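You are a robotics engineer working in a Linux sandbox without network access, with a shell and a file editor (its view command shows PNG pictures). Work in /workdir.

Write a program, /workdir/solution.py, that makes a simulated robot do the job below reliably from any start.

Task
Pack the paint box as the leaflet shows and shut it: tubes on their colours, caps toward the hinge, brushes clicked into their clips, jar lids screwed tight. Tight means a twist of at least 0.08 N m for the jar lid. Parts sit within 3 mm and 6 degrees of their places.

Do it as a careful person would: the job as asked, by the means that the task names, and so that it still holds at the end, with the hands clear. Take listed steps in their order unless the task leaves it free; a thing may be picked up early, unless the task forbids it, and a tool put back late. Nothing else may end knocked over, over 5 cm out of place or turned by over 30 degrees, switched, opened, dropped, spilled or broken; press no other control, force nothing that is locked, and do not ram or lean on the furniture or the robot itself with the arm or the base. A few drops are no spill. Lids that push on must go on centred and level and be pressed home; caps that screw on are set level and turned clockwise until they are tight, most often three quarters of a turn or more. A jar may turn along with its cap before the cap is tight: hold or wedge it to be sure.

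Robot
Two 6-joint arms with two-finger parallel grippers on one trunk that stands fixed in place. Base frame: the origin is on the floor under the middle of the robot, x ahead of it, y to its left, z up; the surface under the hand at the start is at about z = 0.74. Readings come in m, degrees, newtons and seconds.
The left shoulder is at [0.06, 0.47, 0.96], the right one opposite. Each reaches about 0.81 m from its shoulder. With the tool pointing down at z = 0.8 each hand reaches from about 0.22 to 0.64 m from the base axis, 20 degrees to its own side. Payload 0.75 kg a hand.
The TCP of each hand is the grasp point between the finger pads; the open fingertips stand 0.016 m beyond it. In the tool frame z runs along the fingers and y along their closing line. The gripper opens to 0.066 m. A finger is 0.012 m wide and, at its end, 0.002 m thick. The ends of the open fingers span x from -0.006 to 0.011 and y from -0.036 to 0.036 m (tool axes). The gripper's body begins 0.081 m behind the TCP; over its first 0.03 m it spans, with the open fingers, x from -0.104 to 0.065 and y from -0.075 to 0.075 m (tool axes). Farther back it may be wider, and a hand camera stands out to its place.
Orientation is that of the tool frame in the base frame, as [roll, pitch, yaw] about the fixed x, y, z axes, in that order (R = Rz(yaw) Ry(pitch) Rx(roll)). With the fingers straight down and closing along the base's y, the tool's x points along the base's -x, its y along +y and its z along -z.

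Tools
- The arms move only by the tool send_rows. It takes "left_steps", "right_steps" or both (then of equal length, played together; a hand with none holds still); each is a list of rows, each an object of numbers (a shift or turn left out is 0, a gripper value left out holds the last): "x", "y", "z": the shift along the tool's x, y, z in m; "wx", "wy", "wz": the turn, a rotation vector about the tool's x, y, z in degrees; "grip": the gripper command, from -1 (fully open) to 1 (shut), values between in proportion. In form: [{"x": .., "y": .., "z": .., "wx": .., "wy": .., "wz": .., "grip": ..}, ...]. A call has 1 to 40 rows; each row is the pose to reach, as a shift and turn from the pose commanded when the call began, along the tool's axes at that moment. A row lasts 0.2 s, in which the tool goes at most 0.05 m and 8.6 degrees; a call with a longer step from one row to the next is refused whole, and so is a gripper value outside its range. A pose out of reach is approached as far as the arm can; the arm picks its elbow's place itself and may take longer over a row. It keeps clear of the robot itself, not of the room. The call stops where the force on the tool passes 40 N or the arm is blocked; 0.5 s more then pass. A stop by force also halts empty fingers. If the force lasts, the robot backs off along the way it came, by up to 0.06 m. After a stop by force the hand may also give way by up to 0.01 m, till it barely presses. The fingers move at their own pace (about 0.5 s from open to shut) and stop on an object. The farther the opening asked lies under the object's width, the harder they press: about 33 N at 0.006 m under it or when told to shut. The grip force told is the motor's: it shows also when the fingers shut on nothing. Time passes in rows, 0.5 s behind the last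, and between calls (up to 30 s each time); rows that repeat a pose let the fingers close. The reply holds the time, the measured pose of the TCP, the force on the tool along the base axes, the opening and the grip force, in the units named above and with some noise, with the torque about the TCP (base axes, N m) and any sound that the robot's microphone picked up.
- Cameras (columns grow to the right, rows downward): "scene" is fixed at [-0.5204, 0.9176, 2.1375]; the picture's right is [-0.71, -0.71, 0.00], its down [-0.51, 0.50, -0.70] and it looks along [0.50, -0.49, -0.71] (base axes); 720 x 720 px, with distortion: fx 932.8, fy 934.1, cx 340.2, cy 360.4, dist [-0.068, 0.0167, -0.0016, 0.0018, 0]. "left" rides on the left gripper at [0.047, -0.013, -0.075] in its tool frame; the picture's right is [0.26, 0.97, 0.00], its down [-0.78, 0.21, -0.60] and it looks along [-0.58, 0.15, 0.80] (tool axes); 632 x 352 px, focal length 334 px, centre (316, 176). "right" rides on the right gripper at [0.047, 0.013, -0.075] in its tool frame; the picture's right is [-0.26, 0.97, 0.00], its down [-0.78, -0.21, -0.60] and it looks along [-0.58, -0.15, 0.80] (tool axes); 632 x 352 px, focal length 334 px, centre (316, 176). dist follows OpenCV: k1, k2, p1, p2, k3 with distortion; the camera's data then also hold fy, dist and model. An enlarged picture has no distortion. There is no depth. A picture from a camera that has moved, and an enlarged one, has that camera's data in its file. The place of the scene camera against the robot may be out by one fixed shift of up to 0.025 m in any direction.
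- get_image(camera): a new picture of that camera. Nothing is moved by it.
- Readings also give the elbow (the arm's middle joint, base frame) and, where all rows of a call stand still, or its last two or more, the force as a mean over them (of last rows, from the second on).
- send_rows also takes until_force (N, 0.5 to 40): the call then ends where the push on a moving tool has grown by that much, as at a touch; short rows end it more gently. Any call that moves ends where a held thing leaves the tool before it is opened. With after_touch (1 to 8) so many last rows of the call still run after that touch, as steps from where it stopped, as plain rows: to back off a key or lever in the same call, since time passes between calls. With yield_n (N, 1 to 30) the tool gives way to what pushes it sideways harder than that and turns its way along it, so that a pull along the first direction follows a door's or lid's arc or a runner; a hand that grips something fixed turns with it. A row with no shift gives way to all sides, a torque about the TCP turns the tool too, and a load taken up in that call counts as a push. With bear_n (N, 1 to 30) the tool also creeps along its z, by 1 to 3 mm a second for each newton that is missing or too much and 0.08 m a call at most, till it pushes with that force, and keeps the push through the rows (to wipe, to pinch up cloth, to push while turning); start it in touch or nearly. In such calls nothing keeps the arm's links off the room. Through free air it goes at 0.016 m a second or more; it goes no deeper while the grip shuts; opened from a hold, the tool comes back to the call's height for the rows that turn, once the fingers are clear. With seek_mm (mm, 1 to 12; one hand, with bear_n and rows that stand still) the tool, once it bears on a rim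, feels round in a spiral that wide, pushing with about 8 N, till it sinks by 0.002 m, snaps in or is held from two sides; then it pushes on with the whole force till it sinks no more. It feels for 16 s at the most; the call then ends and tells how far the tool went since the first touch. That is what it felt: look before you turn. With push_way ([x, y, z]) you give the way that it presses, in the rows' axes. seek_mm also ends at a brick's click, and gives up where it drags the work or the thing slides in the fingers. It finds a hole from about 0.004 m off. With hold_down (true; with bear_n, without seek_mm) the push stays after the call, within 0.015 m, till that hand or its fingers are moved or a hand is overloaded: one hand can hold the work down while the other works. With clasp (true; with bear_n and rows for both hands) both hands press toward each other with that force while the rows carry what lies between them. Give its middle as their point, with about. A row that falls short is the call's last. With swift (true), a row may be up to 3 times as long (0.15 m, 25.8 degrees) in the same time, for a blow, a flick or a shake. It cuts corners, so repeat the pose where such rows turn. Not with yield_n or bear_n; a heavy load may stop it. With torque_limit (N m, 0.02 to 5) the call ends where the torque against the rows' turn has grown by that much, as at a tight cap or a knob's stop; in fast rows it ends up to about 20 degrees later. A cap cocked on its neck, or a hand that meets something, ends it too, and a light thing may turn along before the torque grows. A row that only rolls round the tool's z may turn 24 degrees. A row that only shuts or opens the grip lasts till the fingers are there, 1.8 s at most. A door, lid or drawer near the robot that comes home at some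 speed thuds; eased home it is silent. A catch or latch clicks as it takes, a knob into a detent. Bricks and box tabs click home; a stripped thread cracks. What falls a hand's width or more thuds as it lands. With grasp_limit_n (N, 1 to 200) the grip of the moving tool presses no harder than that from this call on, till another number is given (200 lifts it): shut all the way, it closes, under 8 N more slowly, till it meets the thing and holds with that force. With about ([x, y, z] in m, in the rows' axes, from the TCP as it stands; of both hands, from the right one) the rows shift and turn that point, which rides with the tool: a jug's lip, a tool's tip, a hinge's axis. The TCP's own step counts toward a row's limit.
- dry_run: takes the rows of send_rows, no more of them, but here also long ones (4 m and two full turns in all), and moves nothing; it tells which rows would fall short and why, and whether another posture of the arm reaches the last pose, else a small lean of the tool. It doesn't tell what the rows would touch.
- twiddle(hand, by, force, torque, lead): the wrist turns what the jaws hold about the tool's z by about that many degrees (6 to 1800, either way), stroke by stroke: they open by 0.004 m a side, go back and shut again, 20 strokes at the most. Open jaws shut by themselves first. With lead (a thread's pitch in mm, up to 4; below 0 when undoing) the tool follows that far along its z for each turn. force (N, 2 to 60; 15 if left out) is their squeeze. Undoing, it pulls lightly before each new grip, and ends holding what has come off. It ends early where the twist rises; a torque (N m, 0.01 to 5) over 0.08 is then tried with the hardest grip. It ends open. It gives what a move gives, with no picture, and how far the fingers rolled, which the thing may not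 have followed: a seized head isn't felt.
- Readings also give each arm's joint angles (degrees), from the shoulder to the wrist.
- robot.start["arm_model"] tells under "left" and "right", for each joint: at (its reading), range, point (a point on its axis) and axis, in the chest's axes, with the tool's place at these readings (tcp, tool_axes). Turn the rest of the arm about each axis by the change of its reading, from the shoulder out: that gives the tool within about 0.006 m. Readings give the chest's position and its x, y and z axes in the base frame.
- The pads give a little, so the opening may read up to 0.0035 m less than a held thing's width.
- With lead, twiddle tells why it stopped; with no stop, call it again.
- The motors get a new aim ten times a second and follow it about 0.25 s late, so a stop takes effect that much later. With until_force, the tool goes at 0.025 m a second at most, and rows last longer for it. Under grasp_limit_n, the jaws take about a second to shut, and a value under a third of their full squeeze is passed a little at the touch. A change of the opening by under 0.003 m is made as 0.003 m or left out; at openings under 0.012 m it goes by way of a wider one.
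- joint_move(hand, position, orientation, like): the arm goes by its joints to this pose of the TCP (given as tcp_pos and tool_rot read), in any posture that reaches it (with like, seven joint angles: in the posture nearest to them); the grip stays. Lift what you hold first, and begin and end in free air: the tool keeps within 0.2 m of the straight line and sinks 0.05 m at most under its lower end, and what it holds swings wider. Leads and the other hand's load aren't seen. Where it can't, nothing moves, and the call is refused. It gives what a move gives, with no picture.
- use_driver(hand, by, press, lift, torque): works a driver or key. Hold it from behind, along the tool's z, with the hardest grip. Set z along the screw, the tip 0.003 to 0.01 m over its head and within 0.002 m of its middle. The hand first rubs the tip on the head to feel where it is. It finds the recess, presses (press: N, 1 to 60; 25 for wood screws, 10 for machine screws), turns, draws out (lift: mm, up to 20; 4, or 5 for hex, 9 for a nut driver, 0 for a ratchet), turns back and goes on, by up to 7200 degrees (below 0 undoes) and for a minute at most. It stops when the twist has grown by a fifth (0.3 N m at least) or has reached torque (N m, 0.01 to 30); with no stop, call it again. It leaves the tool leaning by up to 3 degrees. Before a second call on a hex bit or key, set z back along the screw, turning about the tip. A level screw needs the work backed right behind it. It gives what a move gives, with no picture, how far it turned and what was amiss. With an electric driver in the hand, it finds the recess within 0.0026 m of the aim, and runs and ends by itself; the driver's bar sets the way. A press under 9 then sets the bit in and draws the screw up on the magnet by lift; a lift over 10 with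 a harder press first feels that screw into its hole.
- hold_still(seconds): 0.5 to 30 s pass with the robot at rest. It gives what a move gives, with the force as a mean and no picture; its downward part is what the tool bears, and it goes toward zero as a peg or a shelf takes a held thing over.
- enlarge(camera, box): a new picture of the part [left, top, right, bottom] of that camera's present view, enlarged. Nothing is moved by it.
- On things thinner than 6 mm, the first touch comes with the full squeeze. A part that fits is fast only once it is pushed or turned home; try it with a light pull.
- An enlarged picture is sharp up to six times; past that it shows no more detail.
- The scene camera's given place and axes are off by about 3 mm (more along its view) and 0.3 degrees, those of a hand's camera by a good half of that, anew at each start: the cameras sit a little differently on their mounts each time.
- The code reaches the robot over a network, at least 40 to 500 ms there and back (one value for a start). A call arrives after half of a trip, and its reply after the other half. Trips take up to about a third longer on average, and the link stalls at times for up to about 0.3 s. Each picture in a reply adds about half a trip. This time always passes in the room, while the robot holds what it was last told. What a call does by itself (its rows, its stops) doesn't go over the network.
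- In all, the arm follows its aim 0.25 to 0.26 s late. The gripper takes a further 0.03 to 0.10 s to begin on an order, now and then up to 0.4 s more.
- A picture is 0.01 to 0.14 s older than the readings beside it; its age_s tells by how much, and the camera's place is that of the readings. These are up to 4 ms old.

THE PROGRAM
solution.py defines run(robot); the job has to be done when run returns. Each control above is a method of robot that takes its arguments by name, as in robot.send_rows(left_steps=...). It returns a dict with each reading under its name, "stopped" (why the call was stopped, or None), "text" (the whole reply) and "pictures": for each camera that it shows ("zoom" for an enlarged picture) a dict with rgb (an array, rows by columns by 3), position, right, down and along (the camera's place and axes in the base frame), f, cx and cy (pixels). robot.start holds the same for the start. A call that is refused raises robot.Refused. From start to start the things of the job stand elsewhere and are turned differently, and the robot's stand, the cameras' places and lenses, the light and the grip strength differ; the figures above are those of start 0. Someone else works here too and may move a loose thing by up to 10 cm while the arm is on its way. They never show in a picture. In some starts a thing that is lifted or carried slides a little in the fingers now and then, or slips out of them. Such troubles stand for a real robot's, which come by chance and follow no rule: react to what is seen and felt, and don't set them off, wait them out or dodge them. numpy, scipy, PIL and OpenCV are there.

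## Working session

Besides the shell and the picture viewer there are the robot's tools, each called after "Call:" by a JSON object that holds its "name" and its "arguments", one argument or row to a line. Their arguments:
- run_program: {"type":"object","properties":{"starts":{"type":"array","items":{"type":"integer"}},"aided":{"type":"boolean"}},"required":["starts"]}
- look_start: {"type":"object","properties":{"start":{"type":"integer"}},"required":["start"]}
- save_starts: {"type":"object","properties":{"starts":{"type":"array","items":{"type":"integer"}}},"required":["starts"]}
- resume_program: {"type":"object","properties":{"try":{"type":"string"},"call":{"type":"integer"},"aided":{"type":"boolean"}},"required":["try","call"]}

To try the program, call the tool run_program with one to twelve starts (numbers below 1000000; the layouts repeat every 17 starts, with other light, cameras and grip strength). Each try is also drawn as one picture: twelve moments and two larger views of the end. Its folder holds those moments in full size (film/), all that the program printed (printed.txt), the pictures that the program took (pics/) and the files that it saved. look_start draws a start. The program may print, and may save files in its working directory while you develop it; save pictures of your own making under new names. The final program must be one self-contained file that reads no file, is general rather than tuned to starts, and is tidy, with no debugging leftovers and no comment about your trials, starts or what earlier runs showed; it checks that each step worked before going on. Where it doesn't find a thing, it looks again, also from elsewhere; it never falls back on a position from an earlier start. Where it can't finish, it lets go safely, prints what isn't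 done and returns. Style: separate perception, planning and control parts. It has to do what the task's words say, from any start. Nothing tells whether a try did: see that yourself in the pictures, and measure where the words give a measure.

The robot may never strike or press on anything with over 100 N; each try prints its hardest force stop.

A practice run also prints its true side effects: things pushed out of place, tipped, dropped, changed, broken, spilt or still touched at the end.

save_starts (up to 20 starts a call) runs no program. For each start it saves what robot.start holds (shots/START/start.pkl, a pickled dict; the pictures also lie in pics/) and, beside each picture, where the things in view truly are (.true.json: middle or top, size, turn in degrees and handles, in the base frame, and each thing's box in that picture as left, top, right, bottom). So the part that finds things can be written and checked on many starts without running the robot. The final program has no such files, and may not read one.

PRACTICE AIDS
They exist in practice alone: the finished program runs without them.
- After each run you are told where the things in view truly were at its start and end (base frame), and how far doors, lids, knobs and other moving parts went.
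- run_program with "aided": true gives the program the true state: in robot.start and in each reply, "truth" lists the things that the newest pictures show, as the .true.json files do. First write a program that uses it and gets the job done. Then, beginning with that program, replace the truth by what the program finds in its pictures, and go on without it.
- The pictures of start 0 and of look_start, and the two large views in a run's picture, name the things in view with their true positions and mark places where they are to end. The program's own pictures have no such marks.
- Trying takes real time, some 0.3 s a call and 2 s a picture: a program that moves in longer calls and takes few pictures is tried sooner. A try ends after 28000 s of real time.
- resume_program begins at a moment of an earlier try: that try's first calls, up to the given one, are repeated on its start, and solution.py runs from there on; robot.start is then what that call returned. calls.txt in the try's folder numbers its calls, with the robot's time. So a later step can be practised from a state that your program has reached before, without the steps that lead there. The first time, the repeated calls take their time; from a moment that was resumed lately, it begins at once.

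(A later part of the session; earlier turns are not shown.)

```bash
cd /workdir; sed -n 300,570p src/30_world.py
```

```text
                fit = fit_edges(view, model.shape, fit.pose, spread_of(sigmas), contents, (12, 12, 5))
            fits.append(fit)
        return max(fits, key=lambda fit: fit.support * (fit.count > 60))

    def spot_box(self, guess):
        """The box's pose as the fixed camera has it, sought ever farther from the guess; None if it isn't seen."""
        searches, view = [(TABLE_MIDDLE, 430, ANYWHERE)], None
        if guess is not None:
            searches[:0] = [(guess, 300, (0, 0, 0)), (guess, 300, (125, 125, 36))]
        for frame, radius, reach in searches:
            if view is None or radius > 300:
                view = self.scene_view(frame[:3, 3], radius)
            fit = self.search_box(view, frame, reach, (15, 15, 1, 0.4, 0.4, 5))
            stands = not any(reach) and is_near(frame, fit.pose, 4, 1.3)
            if fit.support > (0.55 if stands else 0.7) and fit.count > 60:
                return levelled(fit.pose, TABLE)
        return None

    def seek_box(self, view):
        """Whether the box is found anywhere in a hand's view; its place is only roughly known then."""
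        fit = self.search_box(view, TABLE_MIDDLE, ANYWHERE, (25, 25, 20, 3, 3, 6))
        if fit.support < 0.66 or fit.count <= 60:
            return False
        self.calibration.put_box(fit.pose, 30, 5)
        self.world.put_box(self.calibration.box)
        self.world.mark_clear(footprint_distance(OPEN_BOX, fit.pose, CELLS) < 0)
        return True

    def find_box(self, side=None, guess=None):
        """Checks the box's place with the fixed camera, and tells whether it has been moved. Where an arm hides it,
        the hand of the given side looks instead; with a guess, that hand is taken to hold the box.

        While the box stays put, the fixed camera's pose is shifted till it has the box where the hands have it.
        """
        world = self.world
        frame = self.spot_box(world.box.pose if guess is None else guess)
        if frame is None:
            before, self.sighting = world.box.pose, None
            found = side and (self.see_box(self.hand_view(side)) if guess is None else self.follow_box(side, guess))
            if not found:
                raise Trouble("the box is not to be seen")
            return not is_near(before, world.box.pose, 4, 1.3)
        known = [each for each in (self.sighting, world.box.pose) if each is not None]
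        moved = not any(is_near(each, frame, 4, 1.3) for each in known)
        if moved:
            self.calibration.put_box(frame, *((3, 0.7) if self.scene_shift.any() else (18, 1.5)))
            world.put_box(self.calibration.box)
            world.mark_clear(footprint_distance(OPEN_BOX, frame, CELLS) < 20)
            self.sighting = frame
        elif self.hands_saw_box:
            shift = world.box.pose[:3, 3] - frame[:3, 3]
            self.scene_shift, self.sighting = self.scene_shift + shift, shifted(frame, shift)
        self.hands_saw_box = False
        return moved

    def follow_box(self, side, guess):
        """Whether the hand that holds the box finds it in its own view, turned about the fingertips from the guess."""
        view, world = self.hand_view(side), self.world
        tips, spread, fits = apply(view.tool, PAD), spread_of((6, 6, 2, 1, 1, 4)), []
        for angle in range(-21, 22, 6):
            frame = level_pose(*tips, angle) @ pose(-tips) @ guess
            others = world.with_box_at(frame)
            fits.append(fit_edges(view, BOX, frame, spread, others.bodies(others.box), (8, 8, 3)))
        fit = max(fits, key=lambda fit: fit.support * (fit.count >= 50))
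        if fit.support < 0.66 or fit.count < 50:
            return False
        self.calibration.put_box(fit.pose, 3, 0.7)
        world.put_box(self.calibration.box)
        return True

    def see_cover(self, view):
        """Whether the view tells if the box's lid is open or down: when it is down, nothing but wood shows there."""
        world = self.world
        pixels = view.index(view.project(apply(world.box.pose, grid(range(-120, 121, 6), range(-90, 1, 6), (60,)))))
        shown = view.free[pixels] > 0
        if shown.mean() > 0.4:
            world.cover = COVER_OPEN * ((view.likeness()[COLOUR["wood"]][pixels][shown] > 0.5).mean() < 0.92)
        return shown.mean() > 0.4

    def see_box(self, view):
        """Whether the box is found in a hand's view; then view.box is its pose as this view has it."""
        world, calibration, joints = self.world, self.calibration, self.link.joints(view.side)
        spread, guess = calibration.box_spread(view.side, joints), calibration.box
        reach = 3 * np.sqrt(np.diag(spread))[[0, 1, 5]]
        if max(reach[:2]) > 12 or reach[2] > 5:
            others = [(part.shape, part.pose) for part in world.known() if part.in_box is None]
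            _, guess = match_colours(view, world.box, guess, reach, others)
            _, guess = match_colours(view, world.box, guess, (12.1, 12.1, 8.1), others, 1 / 3)
        fit = fit_edges(view, BOX, guess, 3 * spread + spread_of((1.5, 1.5, 0.5, 0.15, 0.15, 0.4)),
                        world.bodies(world.box), np.clip(reach, (2.5, 2.5, 1), (9, 9, 4)))
        if fit.support < 0.66 or fit.count < 50:
            return False
        if not calibration.learn(view.side, joints, fit):
            calibration.loosen_box(10, 3)
            if not calibration.learn(view.side, joints, fit):
                return False
        world.put_box(calibration.box)
        self.hands_saw_box = True
        tool = calibration.tool(view.side, joints)
        view.box = tool @ inverse(view.tool) @ fit.pose
        view.tool, view.camera = tool, tool @ calibration.mount[view.side]
        return True

    def rate(self, view, thing, guess, spread, slack):
        """How well edges and colours agree on the thing near the guess (0 if they don't), and its pose."""
        others = self.world.bodies(thing)
        fit = fit_edges(view, thing.shape, guess, spread, others, slack)
        score, share = colour_score(view, thing, fit.pose, others)
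        rival_scores = (colour_score(view, other, fit.pose, others)[0] for other in self.world.cousins_of(thing))
        good = (fit.count >= 14 and share > 0.3 and fit.support > 0.6 and score > 0.25
                and all(gap(twin.pose, fit.pose)[0] > 20 for twin in self.world.twins_of(thing))
                and all(rival < score for rival in rival_scores))
        return (fit.support + score + 0.25 * min(share - 0.8, 0)) * good, fit.pose

    def confirm(self, view, thing, guess, spread, slack, least=1.15):
        """The thing's pose near the guess, or None. It may lie the other way round, and a tube may have rolled."""
        rating, frame = self.rate(view, thing, guess, spread, slack)
        if thing.period == 360 and 0 < rating < 1.6:
            other_rating, other = self.rate(view, thing, frame @ HALF_TURN, spread, slack)
            if other_rating > rating + 0.15 * (thing.in_box is not None):
                rating, frame = other_rating, other
        if thing.kind == "tube" and norm(guess[:3, 3] - view.eye) < (260 if rating else 320):
            rating, frame = self.best_roll(view, thing, frame if rating else guess, spread, slack)
        return frame if rating > least else None

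    def best_roll(self, view, tube, frame, spread, slack):
        """Rates a tube on each of the sides that it can rest on, and picks one by its outline and its label."""
        fits = [self.rate(view, tube, rolled(levelled(frame), roll), spread, slack) for roll in RESTING_ROLLS]
        rating, tipped = self.rate(view, tube, levelled(frame) @ TIPPED, spread, slack)
        fits.append((max(rating - 0.12, 0), tipped))
        label = label_roll(view, max(fits, key=first_of)[1])
        likely, weight = (roll_of(frame), 0.1) if label is None else (np.clip(label, -30, 30), 0.3)
        return max(fits, key=lambda fit: fit[0] - weight * ((roll_of(fit[1]) - likely) / 30) ** 2 - 9 * (fit[0] == 0))

    def share_shown(self, view, thing, frame):
        return colour_score(view, thing, frame, self.world.bodies(thing))[1]

    def still_shows(self, view, thing):
        """Whether a thing's colours show at its known pose, though its edges may not."""
        score, share = colour_score(view, thing, thing.pose, self.world.bodies(thing))
        return score > 0.42 and share > 0.4

    def doubt_in(self, view, thing, frame):
        """How far off a pose found in this view may be; a thing that is partly hidden may be misread."""
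        far = norm(frame[:3, 3] - view.eye)
        hidden = max(0.0, 0.85 - self.share_shown(view, thing, frame))
        return (12.0 if view.side is None else 1.0 + far / 80) + hidden * (far > 220) * 90

    def see(self, view, thing):
        """Whether the thing is found at or near its known pose, which is then brought up to date."""
        guess, level = thing.pose, self.world.level_of(thing, thing.pose)
        turns = 8 if thing.period > 1 else 0.1
        if level is None:
            spread = spread_of((8, 8, 2, 3, 3, turns))
        else:
            rise = 1.5 if thing.kind == "lid" and thing.in_box is not None else 0.1
            roll = min(RESTING_ROLLS, key=lambda roll: abs(roll - roll_of(guess))) * (thing.kind == "tube")
            guess, spread = rolled(levelled(guess, level), roll), spread_of((8, 8, rise, 0.2, 0.2, turns))
        slack = (5, 5, 5 * (thing.period > 1))
        frame = self.confirm(view, thing, guess, spread, slack) if thing.doubt < 8 else None
        if frame is None:
            reach = 14 + 1.5 * min(thing.doubt, 30)
            _, guess = match_colours(view, thing, guess, (reach, reach, 16), self.world.bodies(thing))
            frame = self.confirm(view, thing, guess, spread, slack)
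        if frame is not None:
            self.world.put(thing, frame, self.doubt_in(view, thing, frame))
        return frame is not None

    def seek(self, view, thing):
        """Whether the thing is found anywhere on the table in this view."""
        world = self.world
        covered = OPEN_BOX if thing.kind == "brush" else BOX
        cells = world.on_table(CELLS, 30) & (footprint_distance(covered, world.box.pose, CELLS) > 0)
        rivals = [other for other in world.known(thing) if "brush" not in (other.kind, thing.kind)]
        for other in rivals:
            cells &= footprint_distance(other.shape, other.pose, CELLS) > 0
        if view.side is not None:
            cells &= norm(at_level(CELLS, TABLE) - view.eye) < 620
        spread = spread_of((8, 8, 0.5, 0.3, 0.3, 8 if thing.period > 1 else 0.1))
        level = TABLE + thing.height + REST_HEIGHT * (thing.kind == "brush")
        likely = [guess for score, guess in search(view, thing, cells, level, world.bodies(thing)) if score > 0.33]
        for guess in world.places_beside(thing, level) + likely:
            guess = pose(view.on_level(view.project(guess[None, :3, 3]), world.level_of(thing, guess) or level)[0],
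                         guess[:3, :3])
            frame = self.confirm(view, thing, guess, spread, (4, 4, 5 * (thing.period > 1)), 1.3)
            if frame is None or footprint_distance(covered, world.box.pose, frame[:2, 3]) < 0:
                continue
            if all(footprint_distance(other.shape, other.pose, frame[:2, 3]) > 4 for other in rivals):
                world.put(thing, frame, self.doubt_in(view, thing, frame))
                return True
        return False

    def seek_in_box(self, view, thing, least):
        """Whether the thing is found, with at least that rating, in its seat or astray in or on the box."""
        world, spread = self.world, spread_of((8, 8, 6, 10, 10, 8 if thing.period > 1 else 0.1))
        slack, others = (4, 4, 5 * (thing.period > 1)), self.world.bodies(thing)
        guesses = [(1.0, world.box.pose @ thing.seat)]
        cells = footprint_distance(BOX_HULL, world.box.pose, CELLS) < 10
        for rise in (12, 30):
            guesses += search(view, thing, cells, TABLE + rise + thing.height, others, 3, "floor")
        ratings = [self.rate(view, thing, guess, spread, slack) for score, guess in guesses if score > 0.33]
        rating, frame = max(ratings, key=first_of)
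        if rating < least:
            return False
        world.put(thing, frame, 12)
        return True

    def see_bare_table(self, view):
        """Notes where the table is bare; gives the cells that the view shows and those of them that are bare."""
        points, box = at_level(CELLS, TABLE), self.world.box.pose
        rows, columns = view.index(view.project(points))
        shown = (view.free[rows, columns] > 0) & (norm(points - view.eye) < (750 if view.side else math.inf))
        hiding = [(BOX_HULL, box), (COVER_HULL, box @ cover_at(self.world.cover))]
        shown[shown] = cast_into(view.eye, unit(points[shown] - view.eye), hiding)[3] < 0
        bare = shown & (view.likeness()[COLOUR["table"], rows, columns] > 0.4)
        self.world.note_table(shown, bare)
        return shown, bare

    def take_stock(self, view):
        """Looks for everything in a view from high up. Small patches amid bare table stay worth another look."""
        world = self.world
        if view.side is not None:
            self.see_box(view)
        shown, bare = self.see_bare_table(view)
        for thing in world.parts:
            if thing.pose is None:
                self.seek(view, thing)
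            elif thing.in_box is None and thing.doubt > 12 and self.doubt_in(view, thing, thing.pose) < thing.doubt:
                if not self.see(view, thing):
                    world.put(thing, None)
                    self.seek(view, thing)
        if world.rest.pose is None:
            world.put_rest()
        inner = ndimage.binary_erosion(shown, iterations=4)
        world.unseen[inner] *= np.where(ndimage.binary_closing(bare, iterations=10), 0.6, 0.04)[inner]
        world.unseen[ndimage.binary_erosion(bare, iterations=2)] = 0

    def finds_seated(self, view, part):
        """Whether a part is seen where it belongs; if not, its known pose stays as it was."""
        before = copy.copy(part)
        shows = part.in_box is not None and self.share_shown(view, part, part.pose) > 0.5
        if shows and self.see(view, part) and in_seat(part):
            return True
        part.pose, part.in_box, part.doubt = before.pose, before.in_box, before.doubt
        return False

    def is_down(self, view, lid):
        """Whether a lid is seen at the lower end of its jar's thread."""
        guess = view.box @ shifted(lid.seat, -Z * THREAD_LENGTH / 2)
        fit = fit_edges(view, lid.shape, guess, spread_of((0.4, 0.4, 4, 0.2, 0.2, 0.1)), self.world.bodies(lid))
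        return fit.support > 0.6 and apply(inverse(view.box), fit.pose[:3, 3])[2] < LID_TIGHT + 1.5

    def see_held(self, view, thing, held):
        """The pose of a held thing in the tool frame, None if it doesn't show. It may have slid, sunk or turned."""
        others = self.world.bodies(thing)
        axes, slack = held[:3, :3].T, np.abs(held[:3, :3].T @ (7, 0, 0)) * (1, 1, 0)
        if thing.period == 1:
            slack = (4, 4, 0)
        deep = 0.4 if thing.kind == "brush" else 1.5
        cases = [(0, (1.5, 0.5, 0.4, 0.2, 0.2, 0.7), None, 0), (0, (5, 0.5, deep, 0.2, 0.6, 0.7), slack, 0.015)]
        depths = (0, 6, 11) if thing.kind in POCKETED else (0,)
        cases += [(sunk, (5, 0.7, 2, 0.5, 5, 2), slack, 0.1) for sunk in depths]
        fits = [fit_edges(view, thing.shape, view.tool @ shifted(held, Z * sunk), spread_of(sigmas, axes), others, far)
                for sunk, sigmas, far, _ in cases]
        fit = fits[np.argmax([fit.support - handicap for fit, (*_, handicap) in zip(fits, cases)])]
        return inverse(view.tool) @ fit.pose if fit.support > 0.55 and fit.count >= 12 else None


def camera_of(picture):
    axes = Rotation.from_matrix(np.c_[picture["right"], picture["down"], picture["along"]]).as_matrix()
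    return pose(1000 * np.array(picture["position"]), axes)
```

```bash
cd /workdir; sed -n 1,340p src/60_job.py
```

```text
# ======================================================================================
# The job
# ======================================================================================

PARKING = ((30, -22, 112, 0, 90, 0), (45, -22, 112, 0, 90, 0), (15, 15, 68, 0, 97, 0), (0, 15, 68, 0, 97, 0))
TWIST, PATIENCE = 0.15, 7200.0
SKIPS = (0, 0, 1, 0, 2, 4, 0, 7, 1, 12, 3, 20)
NUDGES = ((0, 0),) * 3 + ((1, 0), (-1, 0), (0, 0.9), (0, -0.9), (0, 0), (1.8, 0), (-1.8, 0), (0, 1.6), (0, -1.6))


class Worker:
    """Getting about and looking round."""

    def __init__(self, robot):
        self.link, self.world = Link(robot), World()
        self.calibration = self.world.calibration
        self.eyes = Eyes(self.link, self.world)
        self.arms = {side: Arm(self.link, side, self.calibration) for side in SIDES}
        self.parked = {side: self.choose_parking(side) for side in SIDES}
        self.setbacks = collections.Counter()

    def choose_parking(self, side):
        """The joints at which an arm waits: the first of the choices, unless another hides much less."""
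        choices = np.array(PARKING, float) * (OUTWARD[side], 1, 1, 1, 1, 1)
        hidden = [self.eyes.share_hidden(side, joints) for joints in choices]
        return choices[np.argmin(hidden + np.array([0, 0.05, 0.15, 0.18]))]

    def way_to(self, arm, tool, opening):
        """The read joints that an arm has to go through on a free way to a true pose."""
        side, hand = arm.side, hand_balls(max(arm.opening, opening or 0))
        if arm.load is not None:
            hand = with_load(hand, arm.load, arm.held)
        way = route(side, joints_at(side, arm.tool), joints_at(side, tool), hand, solids_of(self.world, arm.load))
        return [self.calibration.joints(side, tool_at(side, joints)) for joints in way]

    def travel(self, arm, tool, opening=None):
        """Takes an arm by a free way to a true pose, with the other arm out of the way.
        A way that the robot's own body cuts short is taken up once more from where it has ended."""
        other = self.arms[SIDES[arm.side == "left"]]
        if other.joints[0] * OUTWARD[other.side] < -8 and abs(tool[1, 3]) < 400:
            self.park(other)
        for _ in range(2):
            way = self.way_to(arm, tool, opening)
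            with contextlib.suppress(OutOfReach):
                arm.follow(way, opening if arm.load is None else None)
                return
            arm.set_aim()
        raise OutOfReach("the robot's body is in the way")

    def park(self, *arms):
        for arm in arms or self.arms.values():
            if np.abs(arm.joints - self.parked[arm.side]).max() > 6:
                self.travel(arm, tool_at(arm.side, self.parked[arm.side]))

    def find_box(self, side=None):
        """Checks the box's place; if it doesn't show, once more with the arms parked, and then by the hands."""
        for step in (lambda: self.eyes.find_box(side), lambda: self.park() or self.eyes.find_box()):
            with contextlib.suppress(Trouble):
                return step()
        self.calibration.loosen_box(45, 12)
        self.fix_box()

    def look_at(self, points, distance, sides=SIDES, used=None):
        """A view of the points by the hand that sees them best, from elsewhere than the views used so far."""
        used = {side: [] for side in SIDES} if used is None else used
        solids = solids_of(self.world)
        options = [(*viewpoint(side, self.eyes.masks[side], points, distance, self.arms[side].joints, self.world,
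                               solids, used[side]), side) for side in sides]
        tool, _, side = max(options, key=lambda option: option[1])
        if tool is None:
            raise Trouble("no hand can look there")
        used[side].append(joints_at(side, tool))
        with contextlib.suppress(OutOfReach):
            self.travel(self.arms[side], tool, WIDE)
        return self.eyes.hand_view(side)

    def box_points(self):
        return apply(self.world.box.pose, grid((-140, -70, 0, 70, 140), (-100, -50, 0, 50, 100), (20,)))

    def first_sight(self):
        """Finds the box with the fixed camera, or else from high up with those of the hands."""
        with contextlib.suppress(Trouble):
            self.eyes.find_box()
            return
        points, used = apply(TABLE_MIDDLE, grid((-90, 0, 90), (-120, 0, 120), (60,))), {side: [] for side in SIDES}
        for side in SIDES * 3:
            self.eyes.calibrate_mount(side)
            if self.eyes.seek_box(self.look_at(points, 440, [side], used)):
                return
        raise Trouble("the box is not to be seen")

    def get_ready(self):
        """Lifts the hands clear, finds the box, and calibrates each hand on its fingers and on the box."""
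        for arm in self.arms.values():
            arm.set_aim()
            raised, parked = arm.joints - (0, 18, 0, 0, 0, 0), self.parked[arm.side]
            arm.follow([raised, np.r_[raised[0], parked[1:5] - (0, 8, 0, 0), raised[5]], parked], WIDE)
        self.first_sight()
        for side in SIDES:
            used, sights, mounted = {side: []}, 0, self.eyes.calibrate_mount(side)
            for distance in (380, 340, 300, 360, 260, 320, 380):
                view = self.look_at(self.box_points(), distance, [side], used)
                if not mounted:
                    mounted = self.eyes.calibrate_mount(side)
                    continue
                if self.eyes.see_box(view):
                    sights += 1
                    self.eyes.see_bare_table(view)
                if sights == 4:
                    break
            if sights < 2:
                raise Trouble(f"the {side} hand doesn't find the box")
            self.park(self.arms[side])
            self.find_box()

    def survey(self, wanted, views=8):
        """Looks over the table with the fixed camera, then with the hands at what is least seen,
        till the wanted things are found and little is unseen."""
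        world, used = self.world, {side: [] for side in SIDES}
        world.unseen = world.on_table(CELLS).astype(float)
        for thing in world.known():
            world.put(thing, thing.pose, thing.doubt)
        self.park()
        for y in (290, -290):
            self.eyes.take_stock(self.eyes.scene_view((480, y), 330))
        for _ in range(views):
            world.unseen[footprint_distance(BOX, world.box.pose, CELLS) < 0] = 0
            need = ndimage.gaussian_filter(world.unseen, 60 / CELL, mode="constant")
            if need.max() < 0.3 and all(thing.doubt < 15 for thing in wanted):
                return
            side = min(SIDES, key=lambda s: self.arms[s].joints[0] * OUTWARD[s])
            near = need * np.where(CELLS[..., 1] * OUTWARD[side] > 0, 1.6, 1)
            middle = CELLS[np.unravel_index(near.argmax(), need.shape)]
            apart = norm(CELLS - middle)
            cells = CELLS[(apart < 190) & (world.unseen >= 0.25 * world.unseen[apart < 90].max())]
            world.unseen[apart < 90] *= 0.4
            points = at_level(cells[::len(cells) // 60 + 1], TABLE)
            self.eyes.take_stock(self.look_at(points, 380, [SIDES[int(middle[1] < 0)]], used))

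    def locate(self, thing):
        """Makes sure of a thing's place: by looks at where it was, then into the box, then all over the table."""
        world, eyes, used = self.world, self.eyes, {side: [] for side in SIDES}
        looks = ((1, 250), (2.5, 360), (None, 300), (0, 0), (None, 280), (1, 280), (1.5, 320))
        for (spread, distance), least in zip(looks, np.linspace(1.5, 1.15, len(looks))):
            spot = thing.last if thing.pose is None else thing.pose
            if thing.doubt < (15 if thing.in_box is None else 8):
                return
            if spread == 0:
                self.survey([thing])
            elif spot is not None:
                in_box = spread is None and thing.pose is None
                points = self.box_points() if in_box else spot[:3, 3] + (spread or 1) * grid(*[(-50, 0, 50)] * 2, (0,))
                view = self.look_at(points, distance, used=used)
                box_shows = eyes.see_box(view)
                if thing.pose is None or not eyes.see(view, thing):
                    world.put(thing, None)
                    if not eyes.seek(view, thing) and box_shows:
                        eyes.seek_in_box(view, thing, least)
        if thing.pose is None:
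            raise Trouble(f"the {thing} is not to be found")

    def look_round(self, thing):
        """Looks at the table near a thing where it isn't known to be bare, and tells whether more of it is now."""
        world, used, before = self.world, {side: [] for side in SIDES}, self.world.clutter.sum()
        for distance in (380, 300):
            cells = CELLS[world.clutter & (norm(CELLS - thing.pose[:2, 3]) < 230)]
            if len(cells):
                with contextlib.suppress(Trouble):
                    points = at_level(cells[::len(cells) // 60 + 1], TABLE)
                    self.eyes.see_bare_table(self.look_at(points, distance, used=used))
        return world.clutter.sum() < before

    def hover(self, arm, tool, opening=None):
        """Takes an arm to a pose given in the box's frame, and follows if the box is moved meanwhile."""
        for _ in range(3):
            self.travel(arm, self.world.box.pose @ tool, opening)
            before = self.world.box.pose
            if not self.eyes.find_box(arm.side):
                return
            if not is_near(before, self.world.box.pose, 12, 4):
                break
        raise Trouble("the box has been moved")

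    def fix_box(self):
        """Takes a good look at the box after it has been moved."""
        used = {side: [] for side in SIDES}
        if not any(self.eyes.see_box(self.look_at(self.box_points(), far, used=used)) for far in (320, 360, 280)):
            raise Trouble("no hand finds the box")


class Handler(Worker):
    """Taking things, putting them down, and moving the box."""

    def first_within_reach(self, ways, frame, skip):
        """The first of the ways (to goals in that frame), after so many, that the arm can get to."""
        ways = reversed(list(itertools.islice(ways, skip + 1))) if skip else ways
        for way in itertools.islice(ways, 16):
            arm, tool = self.arms[way.side], way.thing.pose @ way.grasp.tool
            ends = (tool, frame @ way.goal @ way.grasp.tool)
            if all(arm.can_reach(end, with_margin=skip % 2 == 0) for end in ends):
                with contextlib.suppress(Trouble):
                    self.way_to(arm, backed(tool, BACK), way.grasp.opening)
                    return way
        return None

    def come_in(self, arm, thing, grasp, frame_of=lambda world, thing: thing.pose):
        """Brings the open fingers round a thing, by two looks."""
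        planned = thing.pose
        self.travel(arm, backed(frame_of(self.world, thing) @ grasp.tool, BACK), grasp.opening)
        for back in (28, 0):
            view = self.eyes.hand_view(arm.side)
            if thing.in_box is not None:
                self.eyes.see_box(view)
            if not (self.eyes.see(view, thing) or back == 0 and self.eyes.still_shows(view, thing)):
                self.world.put(thing, None)
                raise Trouble(f"the {thing} is not where it was")
            if not is_near(planned, thing.pose, 15, 12):
                raise Trouble(f"the {thing} lies otherwise than planned")
            arm.settle(backed(frame_of(self.world, thing) @ grasp.tool, back), within=1.2)

    def take(self, way):
        """Grips a thing and lifts it."""
        arm, thing, grasp, manner = self.arms[way.side], way.thing, way.grasp, MANNERS[way.thing.kind]
        self.come_in(arm, thing, grasp)
        arm.load, arm.held, arm.width, arm.origin = thing, inverse(grasp.tool), grasp.width, thing.pose
        self.world.put_in_hand(thing, thing.pose)
        arm.grip(0, manner.force)
        off = apply(inverse(arm.tool) @ thing.pose, manner.point) - apply(arm.held, manner.point)
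        arm.held = shifted(arm.held, off * (1, 0, 1))
        if not arm.holds:
            arm.load = None
            self.world.put(thing, arm.origin, 15)
            raise Trouble(f"the hand has missed the {thing}")
        arm.move(shifted(arm.tool, Z * LIFT), step=14)
        if not arm.holds:
            raise Trouble(f"the {thing} has left the hand")

    def look_past_load(self, arm, at_box=True):
        """Checks how the thing sits in the fingers, and gives the box's pose as this hand sees it."""
        if not arm.holds:
            raise Trouble(f"the {arm.load} has left the hand")
        self.world.put_in_hand(arm.load, arm.tool @ arm.held)
        view = self.eyes.hand_view(arm.side)
        box = view.box if at_box and self.eyes.see_box(view) else self.world.box.pose
        held = self.eyes.see_held(view, arm.load, arm.held)
        if held is not None:
            arm.held = held
        return box

    def let_go(self, arm):
        """Opens a little and gives the thing that was held."""
        thing, frame = arm.load, arm.tool @ arm.held
        arm.release(MANNERS[thing.kind].parting)
        arm.load = None
        self.world.put(thing, frame, 7)
        return thing

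    def draw_back(self, arm, thing):
        """Takes the hand clear and looks where the thing has come to lie."""
        arm.move(backed(arm.tool, 22), step=8)
        arm.move(backed(arm.tool, BACK - 22), opening=min(WIDE, arm.opening + 24))
        view = self.eyes.hand_view(arm.side)
        if thing.in_box is not None:
            self.eyes.see_box(view)
        if not self.eyes.see(view, thing):
            thing.doubt = 15

    def set_down(self, arm, goal):
        self.travel(arm, shifted(goal @ inverse(arm.held), Z * HOVER))
        self.look_past_load(arm, at_box=False)
        tool = goal @ inverse(arm.held)
        arm.move(shifted(tool, Z * 10))
        arm.move(tool, step=5, free=False)
        self.draw_back(arm, self.let_go(arm))

    def set_aside(self, thing, box_poses, skip=0):
        """Moves a thing to a free spot, and tells whether there was a way to do so."""
        way = self.first_within_reach(ways_aside(self.world, thing, box_poses), np.eye(4), skip)
        if way is None and self.look_round(thing):
            way = self.first_within_reach(ways_aside(self.world, thing, box_poses), np.eye(4), skip)
        if way is not None:
            goal = shifted(way.goal, Z * 4 * is_cocked(thing))
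            self.take(way)
            self.set_down(self.arms[way.side], goal)
        return way is not None

    def bring_box(self, skip=0):
        """Clears the box's way and draws it, hold by hold, to where both hands can work in it. If it covers a part
        there, it is drawn off that part first. A loose part that no hand can take is pushed along by the box."""
        world, covered, back = self.world, None, []
        for _ in range(24):
            if is_handy(world):
                covered, back = covered_part(world), [world.box.pose]
                if covered is None:
                    return
            elif covered and (covered.pose is None or self.set_aside(covered, [world.box.pose] + back, skip)):
                covered, back = None, []
            self.locate_lost()
            way, path, in_way = plan_drag(world, covered, self.setbacks)
            for part in in_way:
                self.locate(part)
                if self.set_aside(part, path + back, skip):
                    break
            else:
                self.setbacks[way.side, way.grasp] += 1
                self.drag(way)
                self.setbacks[way.side, way.grasp] -= 1
                self.fix_box()
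                for part in world.known(world.rest):
                    if part.in_box is None and distance_from_box(part, way.goal) < 12:
                        part.doubt = 30
        raise Trouble("the box doesn't come to hand")

    def locate_lost(self):
        """Looks for the parts that have gone from their known places, so that the box doesn't run over them."""
        for part in self.world.parts:
            if part.pose is None and part.last is not None:
                try:
                    self.locate(part)
                except Trouble:
                    part.last = None

    def drag(self, way):
        """Draws the box along by one hold, lifting a little where a foot is over the table's edge or the tips sink."""
        arm, grasp, world = self.arms[way.side], way.grasp, self.world
        self.travel(arm, backed(world.box.pose @ grasp.tool, BACK), grasp.opening)
        for back in (28, 0):
            if self.eyes.find_box(arm.side):
                return
            self.eyes.see_box(self.eyes.hand_view(arm.side))
            arm.settle(backed(world.box.pose @ grasp.tool, back), within=1.2)
        arm.grip(0, 200)
        if abs(arm.opening - grasp.width) > 5:
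            raise Trouble("the hand has missed the box")
        tips = apply(grasp.tool, PAD)
        for goal in way.goal + way.goal[-1:] * 3:
            slip = inverse(world.box.pose) @ arm.tool @ inverse(grasp.tool)
            spot, twist = apply(slip, tips), yaw_of(slip)
            lift = 9 * (footing(world, world.box.pose) < 0) + np.clip(tips[2] - spot[2], 0, 4)
```

```bash
cd /workdir; sed -n 340,680p src/60_job.py
```

```text
            lift = 9 * (footing(world, world.box.pose) < 0) + np.clip(tips[2] - spot[2], 0, 4)
            tool = goal @ level_pose(*spot[:2], tips[2] + lift, twist) @ pose(-tips) @ grasp.tool
            arrived = goal is way.goal[-1] and is_near(world.box.pose, goal, 6, 2.5)
            if arrived or abs(twist) > 36 or norm(spot - tips) > 18 or joint_room(joints_at(arm.side, tool)) < 0:
                break
            stopped = arm.move(tool, step=14, free=False, expect_stop=True)["stopped"]
            guess = arm.tool @ inverse(tool) @ goal
            self.eyes.find_box(arm.side, levelled(guess, TABLE))
            if stopped:
                break
        slip = inverse(world.box.pose) @ arm.tool @ inverse(grasp.tool)
        tool = world.box.pose @ pose((*(apply(slip, tips) - tips)[:2], 0)) @ grasp.tool
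        arm.move(tool, step=10, free=False)
        arm.grip(grasp.opening)
        arm.move(backed(arm.tool, BACK), step=14)
        self.find_box(arm.side)

    def withdraw(self, arm):
        """Takes a hand out from among the things, along its axis or upward, whichever the joints allow."""
        if arm.load is None:
            arm.grip(min(WIDE, arm.opening + 8))
        tools = [backed(arm.tool, LIFT), shifted(arm.tool, Z * 40)][arm.load is not None:]
        tools = [tool for tool in tools if joint_room(joints_at(arm.side, tool)) > -3]
        if tools:
            arm.move(tools[0], step=10, free=False)
        else:
            arm.follow([np.clip(arm.joints - (0, 6, 0, 0, 0, 0), JOINT_LOW, JOINT_HIGH)], step=15, free=False)

    def recover(self):
        """After trouble: draws the hands back, and puts down what they still hold."""
        for arm in self.arms.values():
            if arm.load is not None and not arm.holds:
                self.world.put_in_hand(arm.load, arm.tool @ arm.held)
                self.world.put(arm.load, None)
                arm.load = None
            if solids_of(self.world, arm.load).clearance(arm_balls(arm.side, arm.joints, hand_balls(arm.opening))) < 25:
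                self.withdraw(arm)
            arm.set_aim()
        if self.world.box.pose is not None:
            self.find_box()
        for arm in self.arms.values():
            if arm.load is not None:
                self.set_down(arm, self.place_for_load(arm))

    def leave_load(self, arm):
        """Lowers the held thing on to whatever lies under it, and lets go."""
        height = apply(arm.tool @ arm.held, arm.load.shape.corners)[:, 2].min() - TABLE
        arm.move(shifted(arm.tool, -Z * height), step=10, free=False, expect_stop=True, until_force=12)
        self.draw_back(arm, self.let_go(arm))

    def place_for_load(self, arm):
        """Where the held thing came from, if that was outside the box and is still free; else a free spot."""
        world, thing = self.world, arm.load
        if footprint_distance(OPEN_BOX, world.box.pose, apply(arm.origin, thing.shape.corners)[:, :2]).min() > 5:
            return arm.origin
        grasp = Grasp(inverse(arm.held), arm.width, arm.width, 0)
        way = next(ways_aside(world, thing, [world.box.pose], [(arm.side, grasp)]), None)
        return free_poses(world, thing, [arm.side], [world.box.pose])[0] if way is None else way.goal


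class Packer(Handler):
    """The steps of the leaflet."""

    def attempt(self, step, *arguments, tries=6):
        """Repeats a step, with a recovery after each trouble, till it tells that it has worked."""
        for count in range(tries):
            if self.link.readings["time"] > PATIENCE:
                break
            try:
                if any(arm.load for arm in self.arms.values()):
                    self.recover()
                if step(*arguments, count):
                    return True
            except Exception as trouble:
                print(f"Trying anew: {trouble}.")
                for _ in range(3):
                        self.recover()
                        break
        return False

    def pack(self, thing, _):
        """Takes a thing to its seat, by way of a better spot on the table if no grasp suits both ends."""
        skip, thing.tries = SKIPS[thing.tries % len(SKIPS)], thing.tries + 1
        self.bring_box(skip)
        self.locate(thing)
        if thing.kind == "brush" or not in_seat(thing):
            ways = () if is_cocked(thing) else ways_to_seat(self.world, thing)
            way = self.first_within_reach(ways, self.world.box.pose, skip)
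            if in_slot(thing) and (way is None or (tilt_of(thing.in_box) > 6 and thing.tries % 3)):
                self.flatten(thing)
            elif way is None:
                if not self.set_aside(thing, [self.world.box.pose], skip):
                    raise Trouble(f"there is no way to move the {thing}")
                return False
            else:
                self.take(way)
                self.insert(self.arms[way.side], way.goal)
        if thing.kind != "brush":
            thing.packed = in_seat(thing) or not self.unseated([thing], 2)
        return thing.packed

    def insert(self, arm, seat):
        """Lines the held thing up over its seat by looks, lowers it in, and lets go. A brush has to click."""
        thing, manner, clicked = arm.load, MANNERS[arm.load.kind], Listener(self.link, "snap")
        lower = self.tip_in if thing.kind in POCKETED else self.lower
        if thing.kind == "lid":
            lower = functools.partial(self.press_on, heights=[])
        self.hover(arm, shifted(seat @ inverse(arm.held), Z * HOVER))
        for count, nudge in enumerate(NUDGES):
            for height in (manner.entry + 7, manner.entry)[count > 0:]:
                tool = self.look_past_load(arm) @ seat @ inverse(arm.held)
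                tool = shifted(tool, tool[:3, :2] @ nudge * (1, 1, 0))
                arm.settle(shifted(tool, Z * height))
            if lower(arm, tool):
                break
            self.calibration.loosen_box(1, 0.3)
            arm.move(shifted(tool, Z * (manner.entry + 7)), step=8)
        else:
            raise Trouble(f"the {thing} doesn't go in")
        self.let_go(arm)
        try:
            self.draw_back(arm, thing)
            if thing.kind == "brush" and not clicked() and in_seat(thing):
                self.click_in(thing, clicked)
        finally:
            thing.packed = thing.kind == "brush" and clicked()

    def lower(self, arm, tool):
        """Whether the held tube or brush goes down into its seat."""
        tool = shifted(tool, Z * drop_height(arm.load, tool, arm.width))
        arm.move(tool, step=4, free=False)
        if arm.height_over(tool) > 2.9:
            return False
        if arm.load.kind == "tube":
            arm.settle(tool, within=1.1, tries=2)
        return True

    def tip_in(self, arm, tool):
        """Whether the held tin or jar goes into its pocket, one corner first."""
        above, dipped, led, deeper, righted = plan_tipping(self.world, arm.side, arm.load, arm.held, tool)
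        arm.settle(above, within=1.2)
        arm.settle(dipped, within=1.2, tries=2)
        arm.move(led, step=3, free=False)
        arm.move(deeper, step=3, free=False)
        if arm.height_over(deeper) > 3.3:
            arm.move(above, step=4, free=False)
            return False
        arm.move(righted, tool, step=3, free=False)
        if arm.height_over(tool) > 3.5:
            raise Trouble(f"the {arm.load} has turned in the fingers")
        return True

    def press_on(self, arm, tool, heights):
        """Whether the held lid sinks over its jar's neck under a light push, lower than where the rim has stopped it
        before. If that is in doubt, it is turned back as it rises, so that the thread can't lift the jar."""
        arm.move(shifted(tool, -Z * 3), step=4, free=False)
        heights.append(arm.height_over(tool))
        if heights[-1] < max(-0.35, min(max(heights), 4) - 2.0):
            arm.lean(0)
            return True
        if heights[-1] < 1.5:
            middle = (tool @ arm.held)[:3, 3]
            arm.move(*(level_pose(*middle + Z * up, angle) @ pose(-middle) @ tool for up, angle in ((2, 2), (3, 28))),
                     free=False)
        return False

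    def poise(self, point, yaws, *skipped):
        """Brings shut fingertips close over a point of the box; gives the arm and the pose in which they touch it."""
        joints = {side: arm.joints for side, arm in self.arms.items()}
        side, tool = plan_touch(self.world, point, yaws, joints, *skipped)
        arm = self.arms[side]
        if self.world.cover:
            self.hover(arm, backed(tool, 40), 0)
            self.eyes.see_box(self.eyes.hand_view(side))
        else:
            self.travel(arm, self.world.box.pose @ backed(tool, 40), 0)
        tool = self.world.box.pose @ tool
        arm.settle(shifted(tool, Z * 12), within=1.2)
        return arm, tool

    def click_in(self, brush, clicked):
        """Presses a brush that lies in its clips, with the fingertips across it so that they can't slide off."""
        arm, tool = self.poise(brush.seat[:3, 3] + Z * BRUSH_RADIUS[brush.colour], (90, 270), brush)
        arm.move(shifted(tool, -Z * 1.5), step=4, free=False)
        arm.press((6, 12, 18, 24), lambda: clicked() or not is_near(arm.tool, tool, 7, 8))
        arm.move(shifted(arm.tool, Z * 12), step=6, free=False, expect_stop=True)
        self.draw_back(arm, brush)

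    def flatten(self, tube):
        """Rights a tube that lies tilted in its slot: its flat end is tipped to the floor, and then its round end."""
        flat_end, round_end = (*apply(tube.in_box, -28 * Y)[:2], FLOOR + 7.5), apply(tube.seat, (0, 27, 9))
        arm, tool = self.poise(flat_end, (0, 180), tube)
        second = shifted(tool, self.world.box.pose[:3, :3] @ (round_end - flat_end))
        arm.move(tool, step=2, free=False)
        arm.move(shifted(tool, Z * 26), step=4, free=False)
        arm.settle(shifted(second, Z * 14), within=1.2)
        arm.move(second, step=2, free=False)
        self.world.put(tube, self.world.box.pose @ tube.seat, 7)
        self.draw_back(arm, tube)

    def unseated(self, parts, looks):
        """Those of the parts that aren't seen in their seats in so many good looks; their poses are in doubt then."""
        used = {side: [] for side in SIDES}
        for _ in range(looks):
            if parts:
                points = [apply(self.world.box.pose @ part.seat, part.shape.half * grid((-1, 1), (-1, 1), (1,)))
                          for part in parts]
                view = self.look_at(np.concatenate(points), 200 if len(parts) == 1 else 250, used=used)
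                if self.eyes.see_box(view):
                    parts = [part for part in parts if not self.eyes.finds_seated(view, part)]
        for part in parts:
            part.packed, part.tight, part.doubt = False, False, 15
        return parts

    def screw(self, lid, count):
        """Turns a lid on its jar, stroke by stroke, till it is down and takes the twist."""
        if count and self.unseated([lid], 3) and not self.pack(lid, count):
            return False
        for _ in range(6):
            side, grasp = plan_screwing(self.world, lid)
            arm = self.arms[side]
            self.come_in(arm, lid, grasp, over_jar)
            if not in_seat(lid):
                raise Trouble("the lid is cocked")
            force, stride = (9, 80) if lid.strokes < 2 else (13, 26)
            arm.grip(0, force)
            if abs(arm.opening - grasp.width) > 4:
                raise Trouble("the hand has missed the lid")
            first_spin, lid.strokes = arm.joints[5], lid.strokes + 1
            resisted = arm.twist(LAST_SPIN, TWIST, stride)
            sunk = Z * THREAD_PITCH * (first_spin - arm.joints[5]) / 360
            self.world.put(lid, shifted(over_jar(self.world, lid), sunk), 5)
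            arm.release(9)
            arm.move(backed(arm.tool, 45), step=10, free=False)
            arm.set_aim()
            if resisted:
                view = self.eyes.hand_view(side)
                lid.tight = self.eyes.see_box(view) and self.eyes.is_down(view, lid)
                if lid.tight:
                    break
        return lid.tight

    def inspect(self, _):
        """Looks into the box once more; what isn't seen in its seat counts as not packed."""
        world = self.world
        self.find_box()
        open_jars = [jar for jar, lid in zip(world.jars, world.lids) if not lid.packed]
        self.unseated([part for part in world.tubes + [world.tin] + open_jars + world.lids if part.packed], 4)
        return True

    def shut(self, _):
        """Eases the box's lid down by its edge and presses it home."""
        if self.is_open():
            self.bring_box()
            self.fix_box()
            self.ease_down(*plan_shutting(self.world))
            if self.is_open():
                return False
        self.find_box()
        arm, tool = self.poise((0, -88, 61), range(0, 360, 45), *self.world.parts)
        arm.move(tool, step=8, free=False)
        arm.press((8, 16, 25), Listener(self.link, "click"))
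        is_flush = abs(arm.height_over(tool)) < 6
        arm.move(backed(tool, BACK), free=False)
        return not self.is_open() and is_flush

    def is_open(self):
        self.park()
        if not self.eyes.see_cover(self.eyes.scene_view(self.world.box.pose[:3, 3], 300)):
            self.world.cover = COVER_OPEN
            if not self.eyes.see_cover(self.look_at(self.box_points(), 340)):
                raise Trouble("the box's lid is not to be seen")
        return self.world.cover > 0

    def ease_down(self, side, choice):
        arm, tools = self.arms[side], shutting_tools(np.eye(4), *choice)
        self.hover(arm, tools[0], SHUTTING[0][2])
        for tool, (angle, _, opening, _) in zip(tools[1:], SHUTTING[1:]):
            arm.move(self.world.box.pose @ tool, opening=opening, step=14, free=angle == COVER_OPEN)

    def do_job(self):
        """Goes through the leaflet, and gives the list of what is left undone."""
        world = self.world
        if not self.attempt(self.begin, tries=3):
            return ["the box was not found, so nothing is packed"]
        for _ in range(3):
            for group in (world.tubes, world.brushes, [world.tin] + world.jars, world.lids):
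                for part in group * 3:
                    if not part.packed:
                        self.attempt(self.pack, part, tries=4)
                    if part.kind == "lid" and part.packed and not part.tight:
                        self.attempt(self.screw, part, tries=3)
            self.attempt(self.inspect, tries=2)
            undone = [f"the {part} is not in its place" for part in world.parts if not part.packed]
            undone += ["a jar lid is not tight" for lid in world.lids if not lid.tight]
            if not undone:
                return [] if self.attempt(self.shut, tries=4) else ["the box is not shut"]
        return undone + ["the box is not shut"]

    def begin(self, _):
        self.get_ready()
        self.survey(self.world.parts)
        return True

    def stand_down(self):
        """Lets go of what the hands still hold and takes them clear."""
        if any(arm.load for arm in self.arms.values()):
            with contextlib.suppress(Trouble):
                self.recover()
        for arm in self.arms.values():
            with contextlib.suppress(Trouble):
                if arm.load is not None:
                    self.leave_load(arm)
                self.park(arm)


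class Listener:
    """Tells whether a sound has come since it began to listen."""

    def __init__(self, link, word):
        self.sounds, self.first, self.word = link.sounds, len(link.sounds), word

    def __call__(self):
        return any(self.word in sound for sound in self.sounds[self.first:])


def run(robot):
    packer = Packer(robot)
    undone = packer.do_job()
    packer.stand_down()
    print("Not done: " + "; ".join(undone) + "." if undone else "The paint box is packed and shut.")
```

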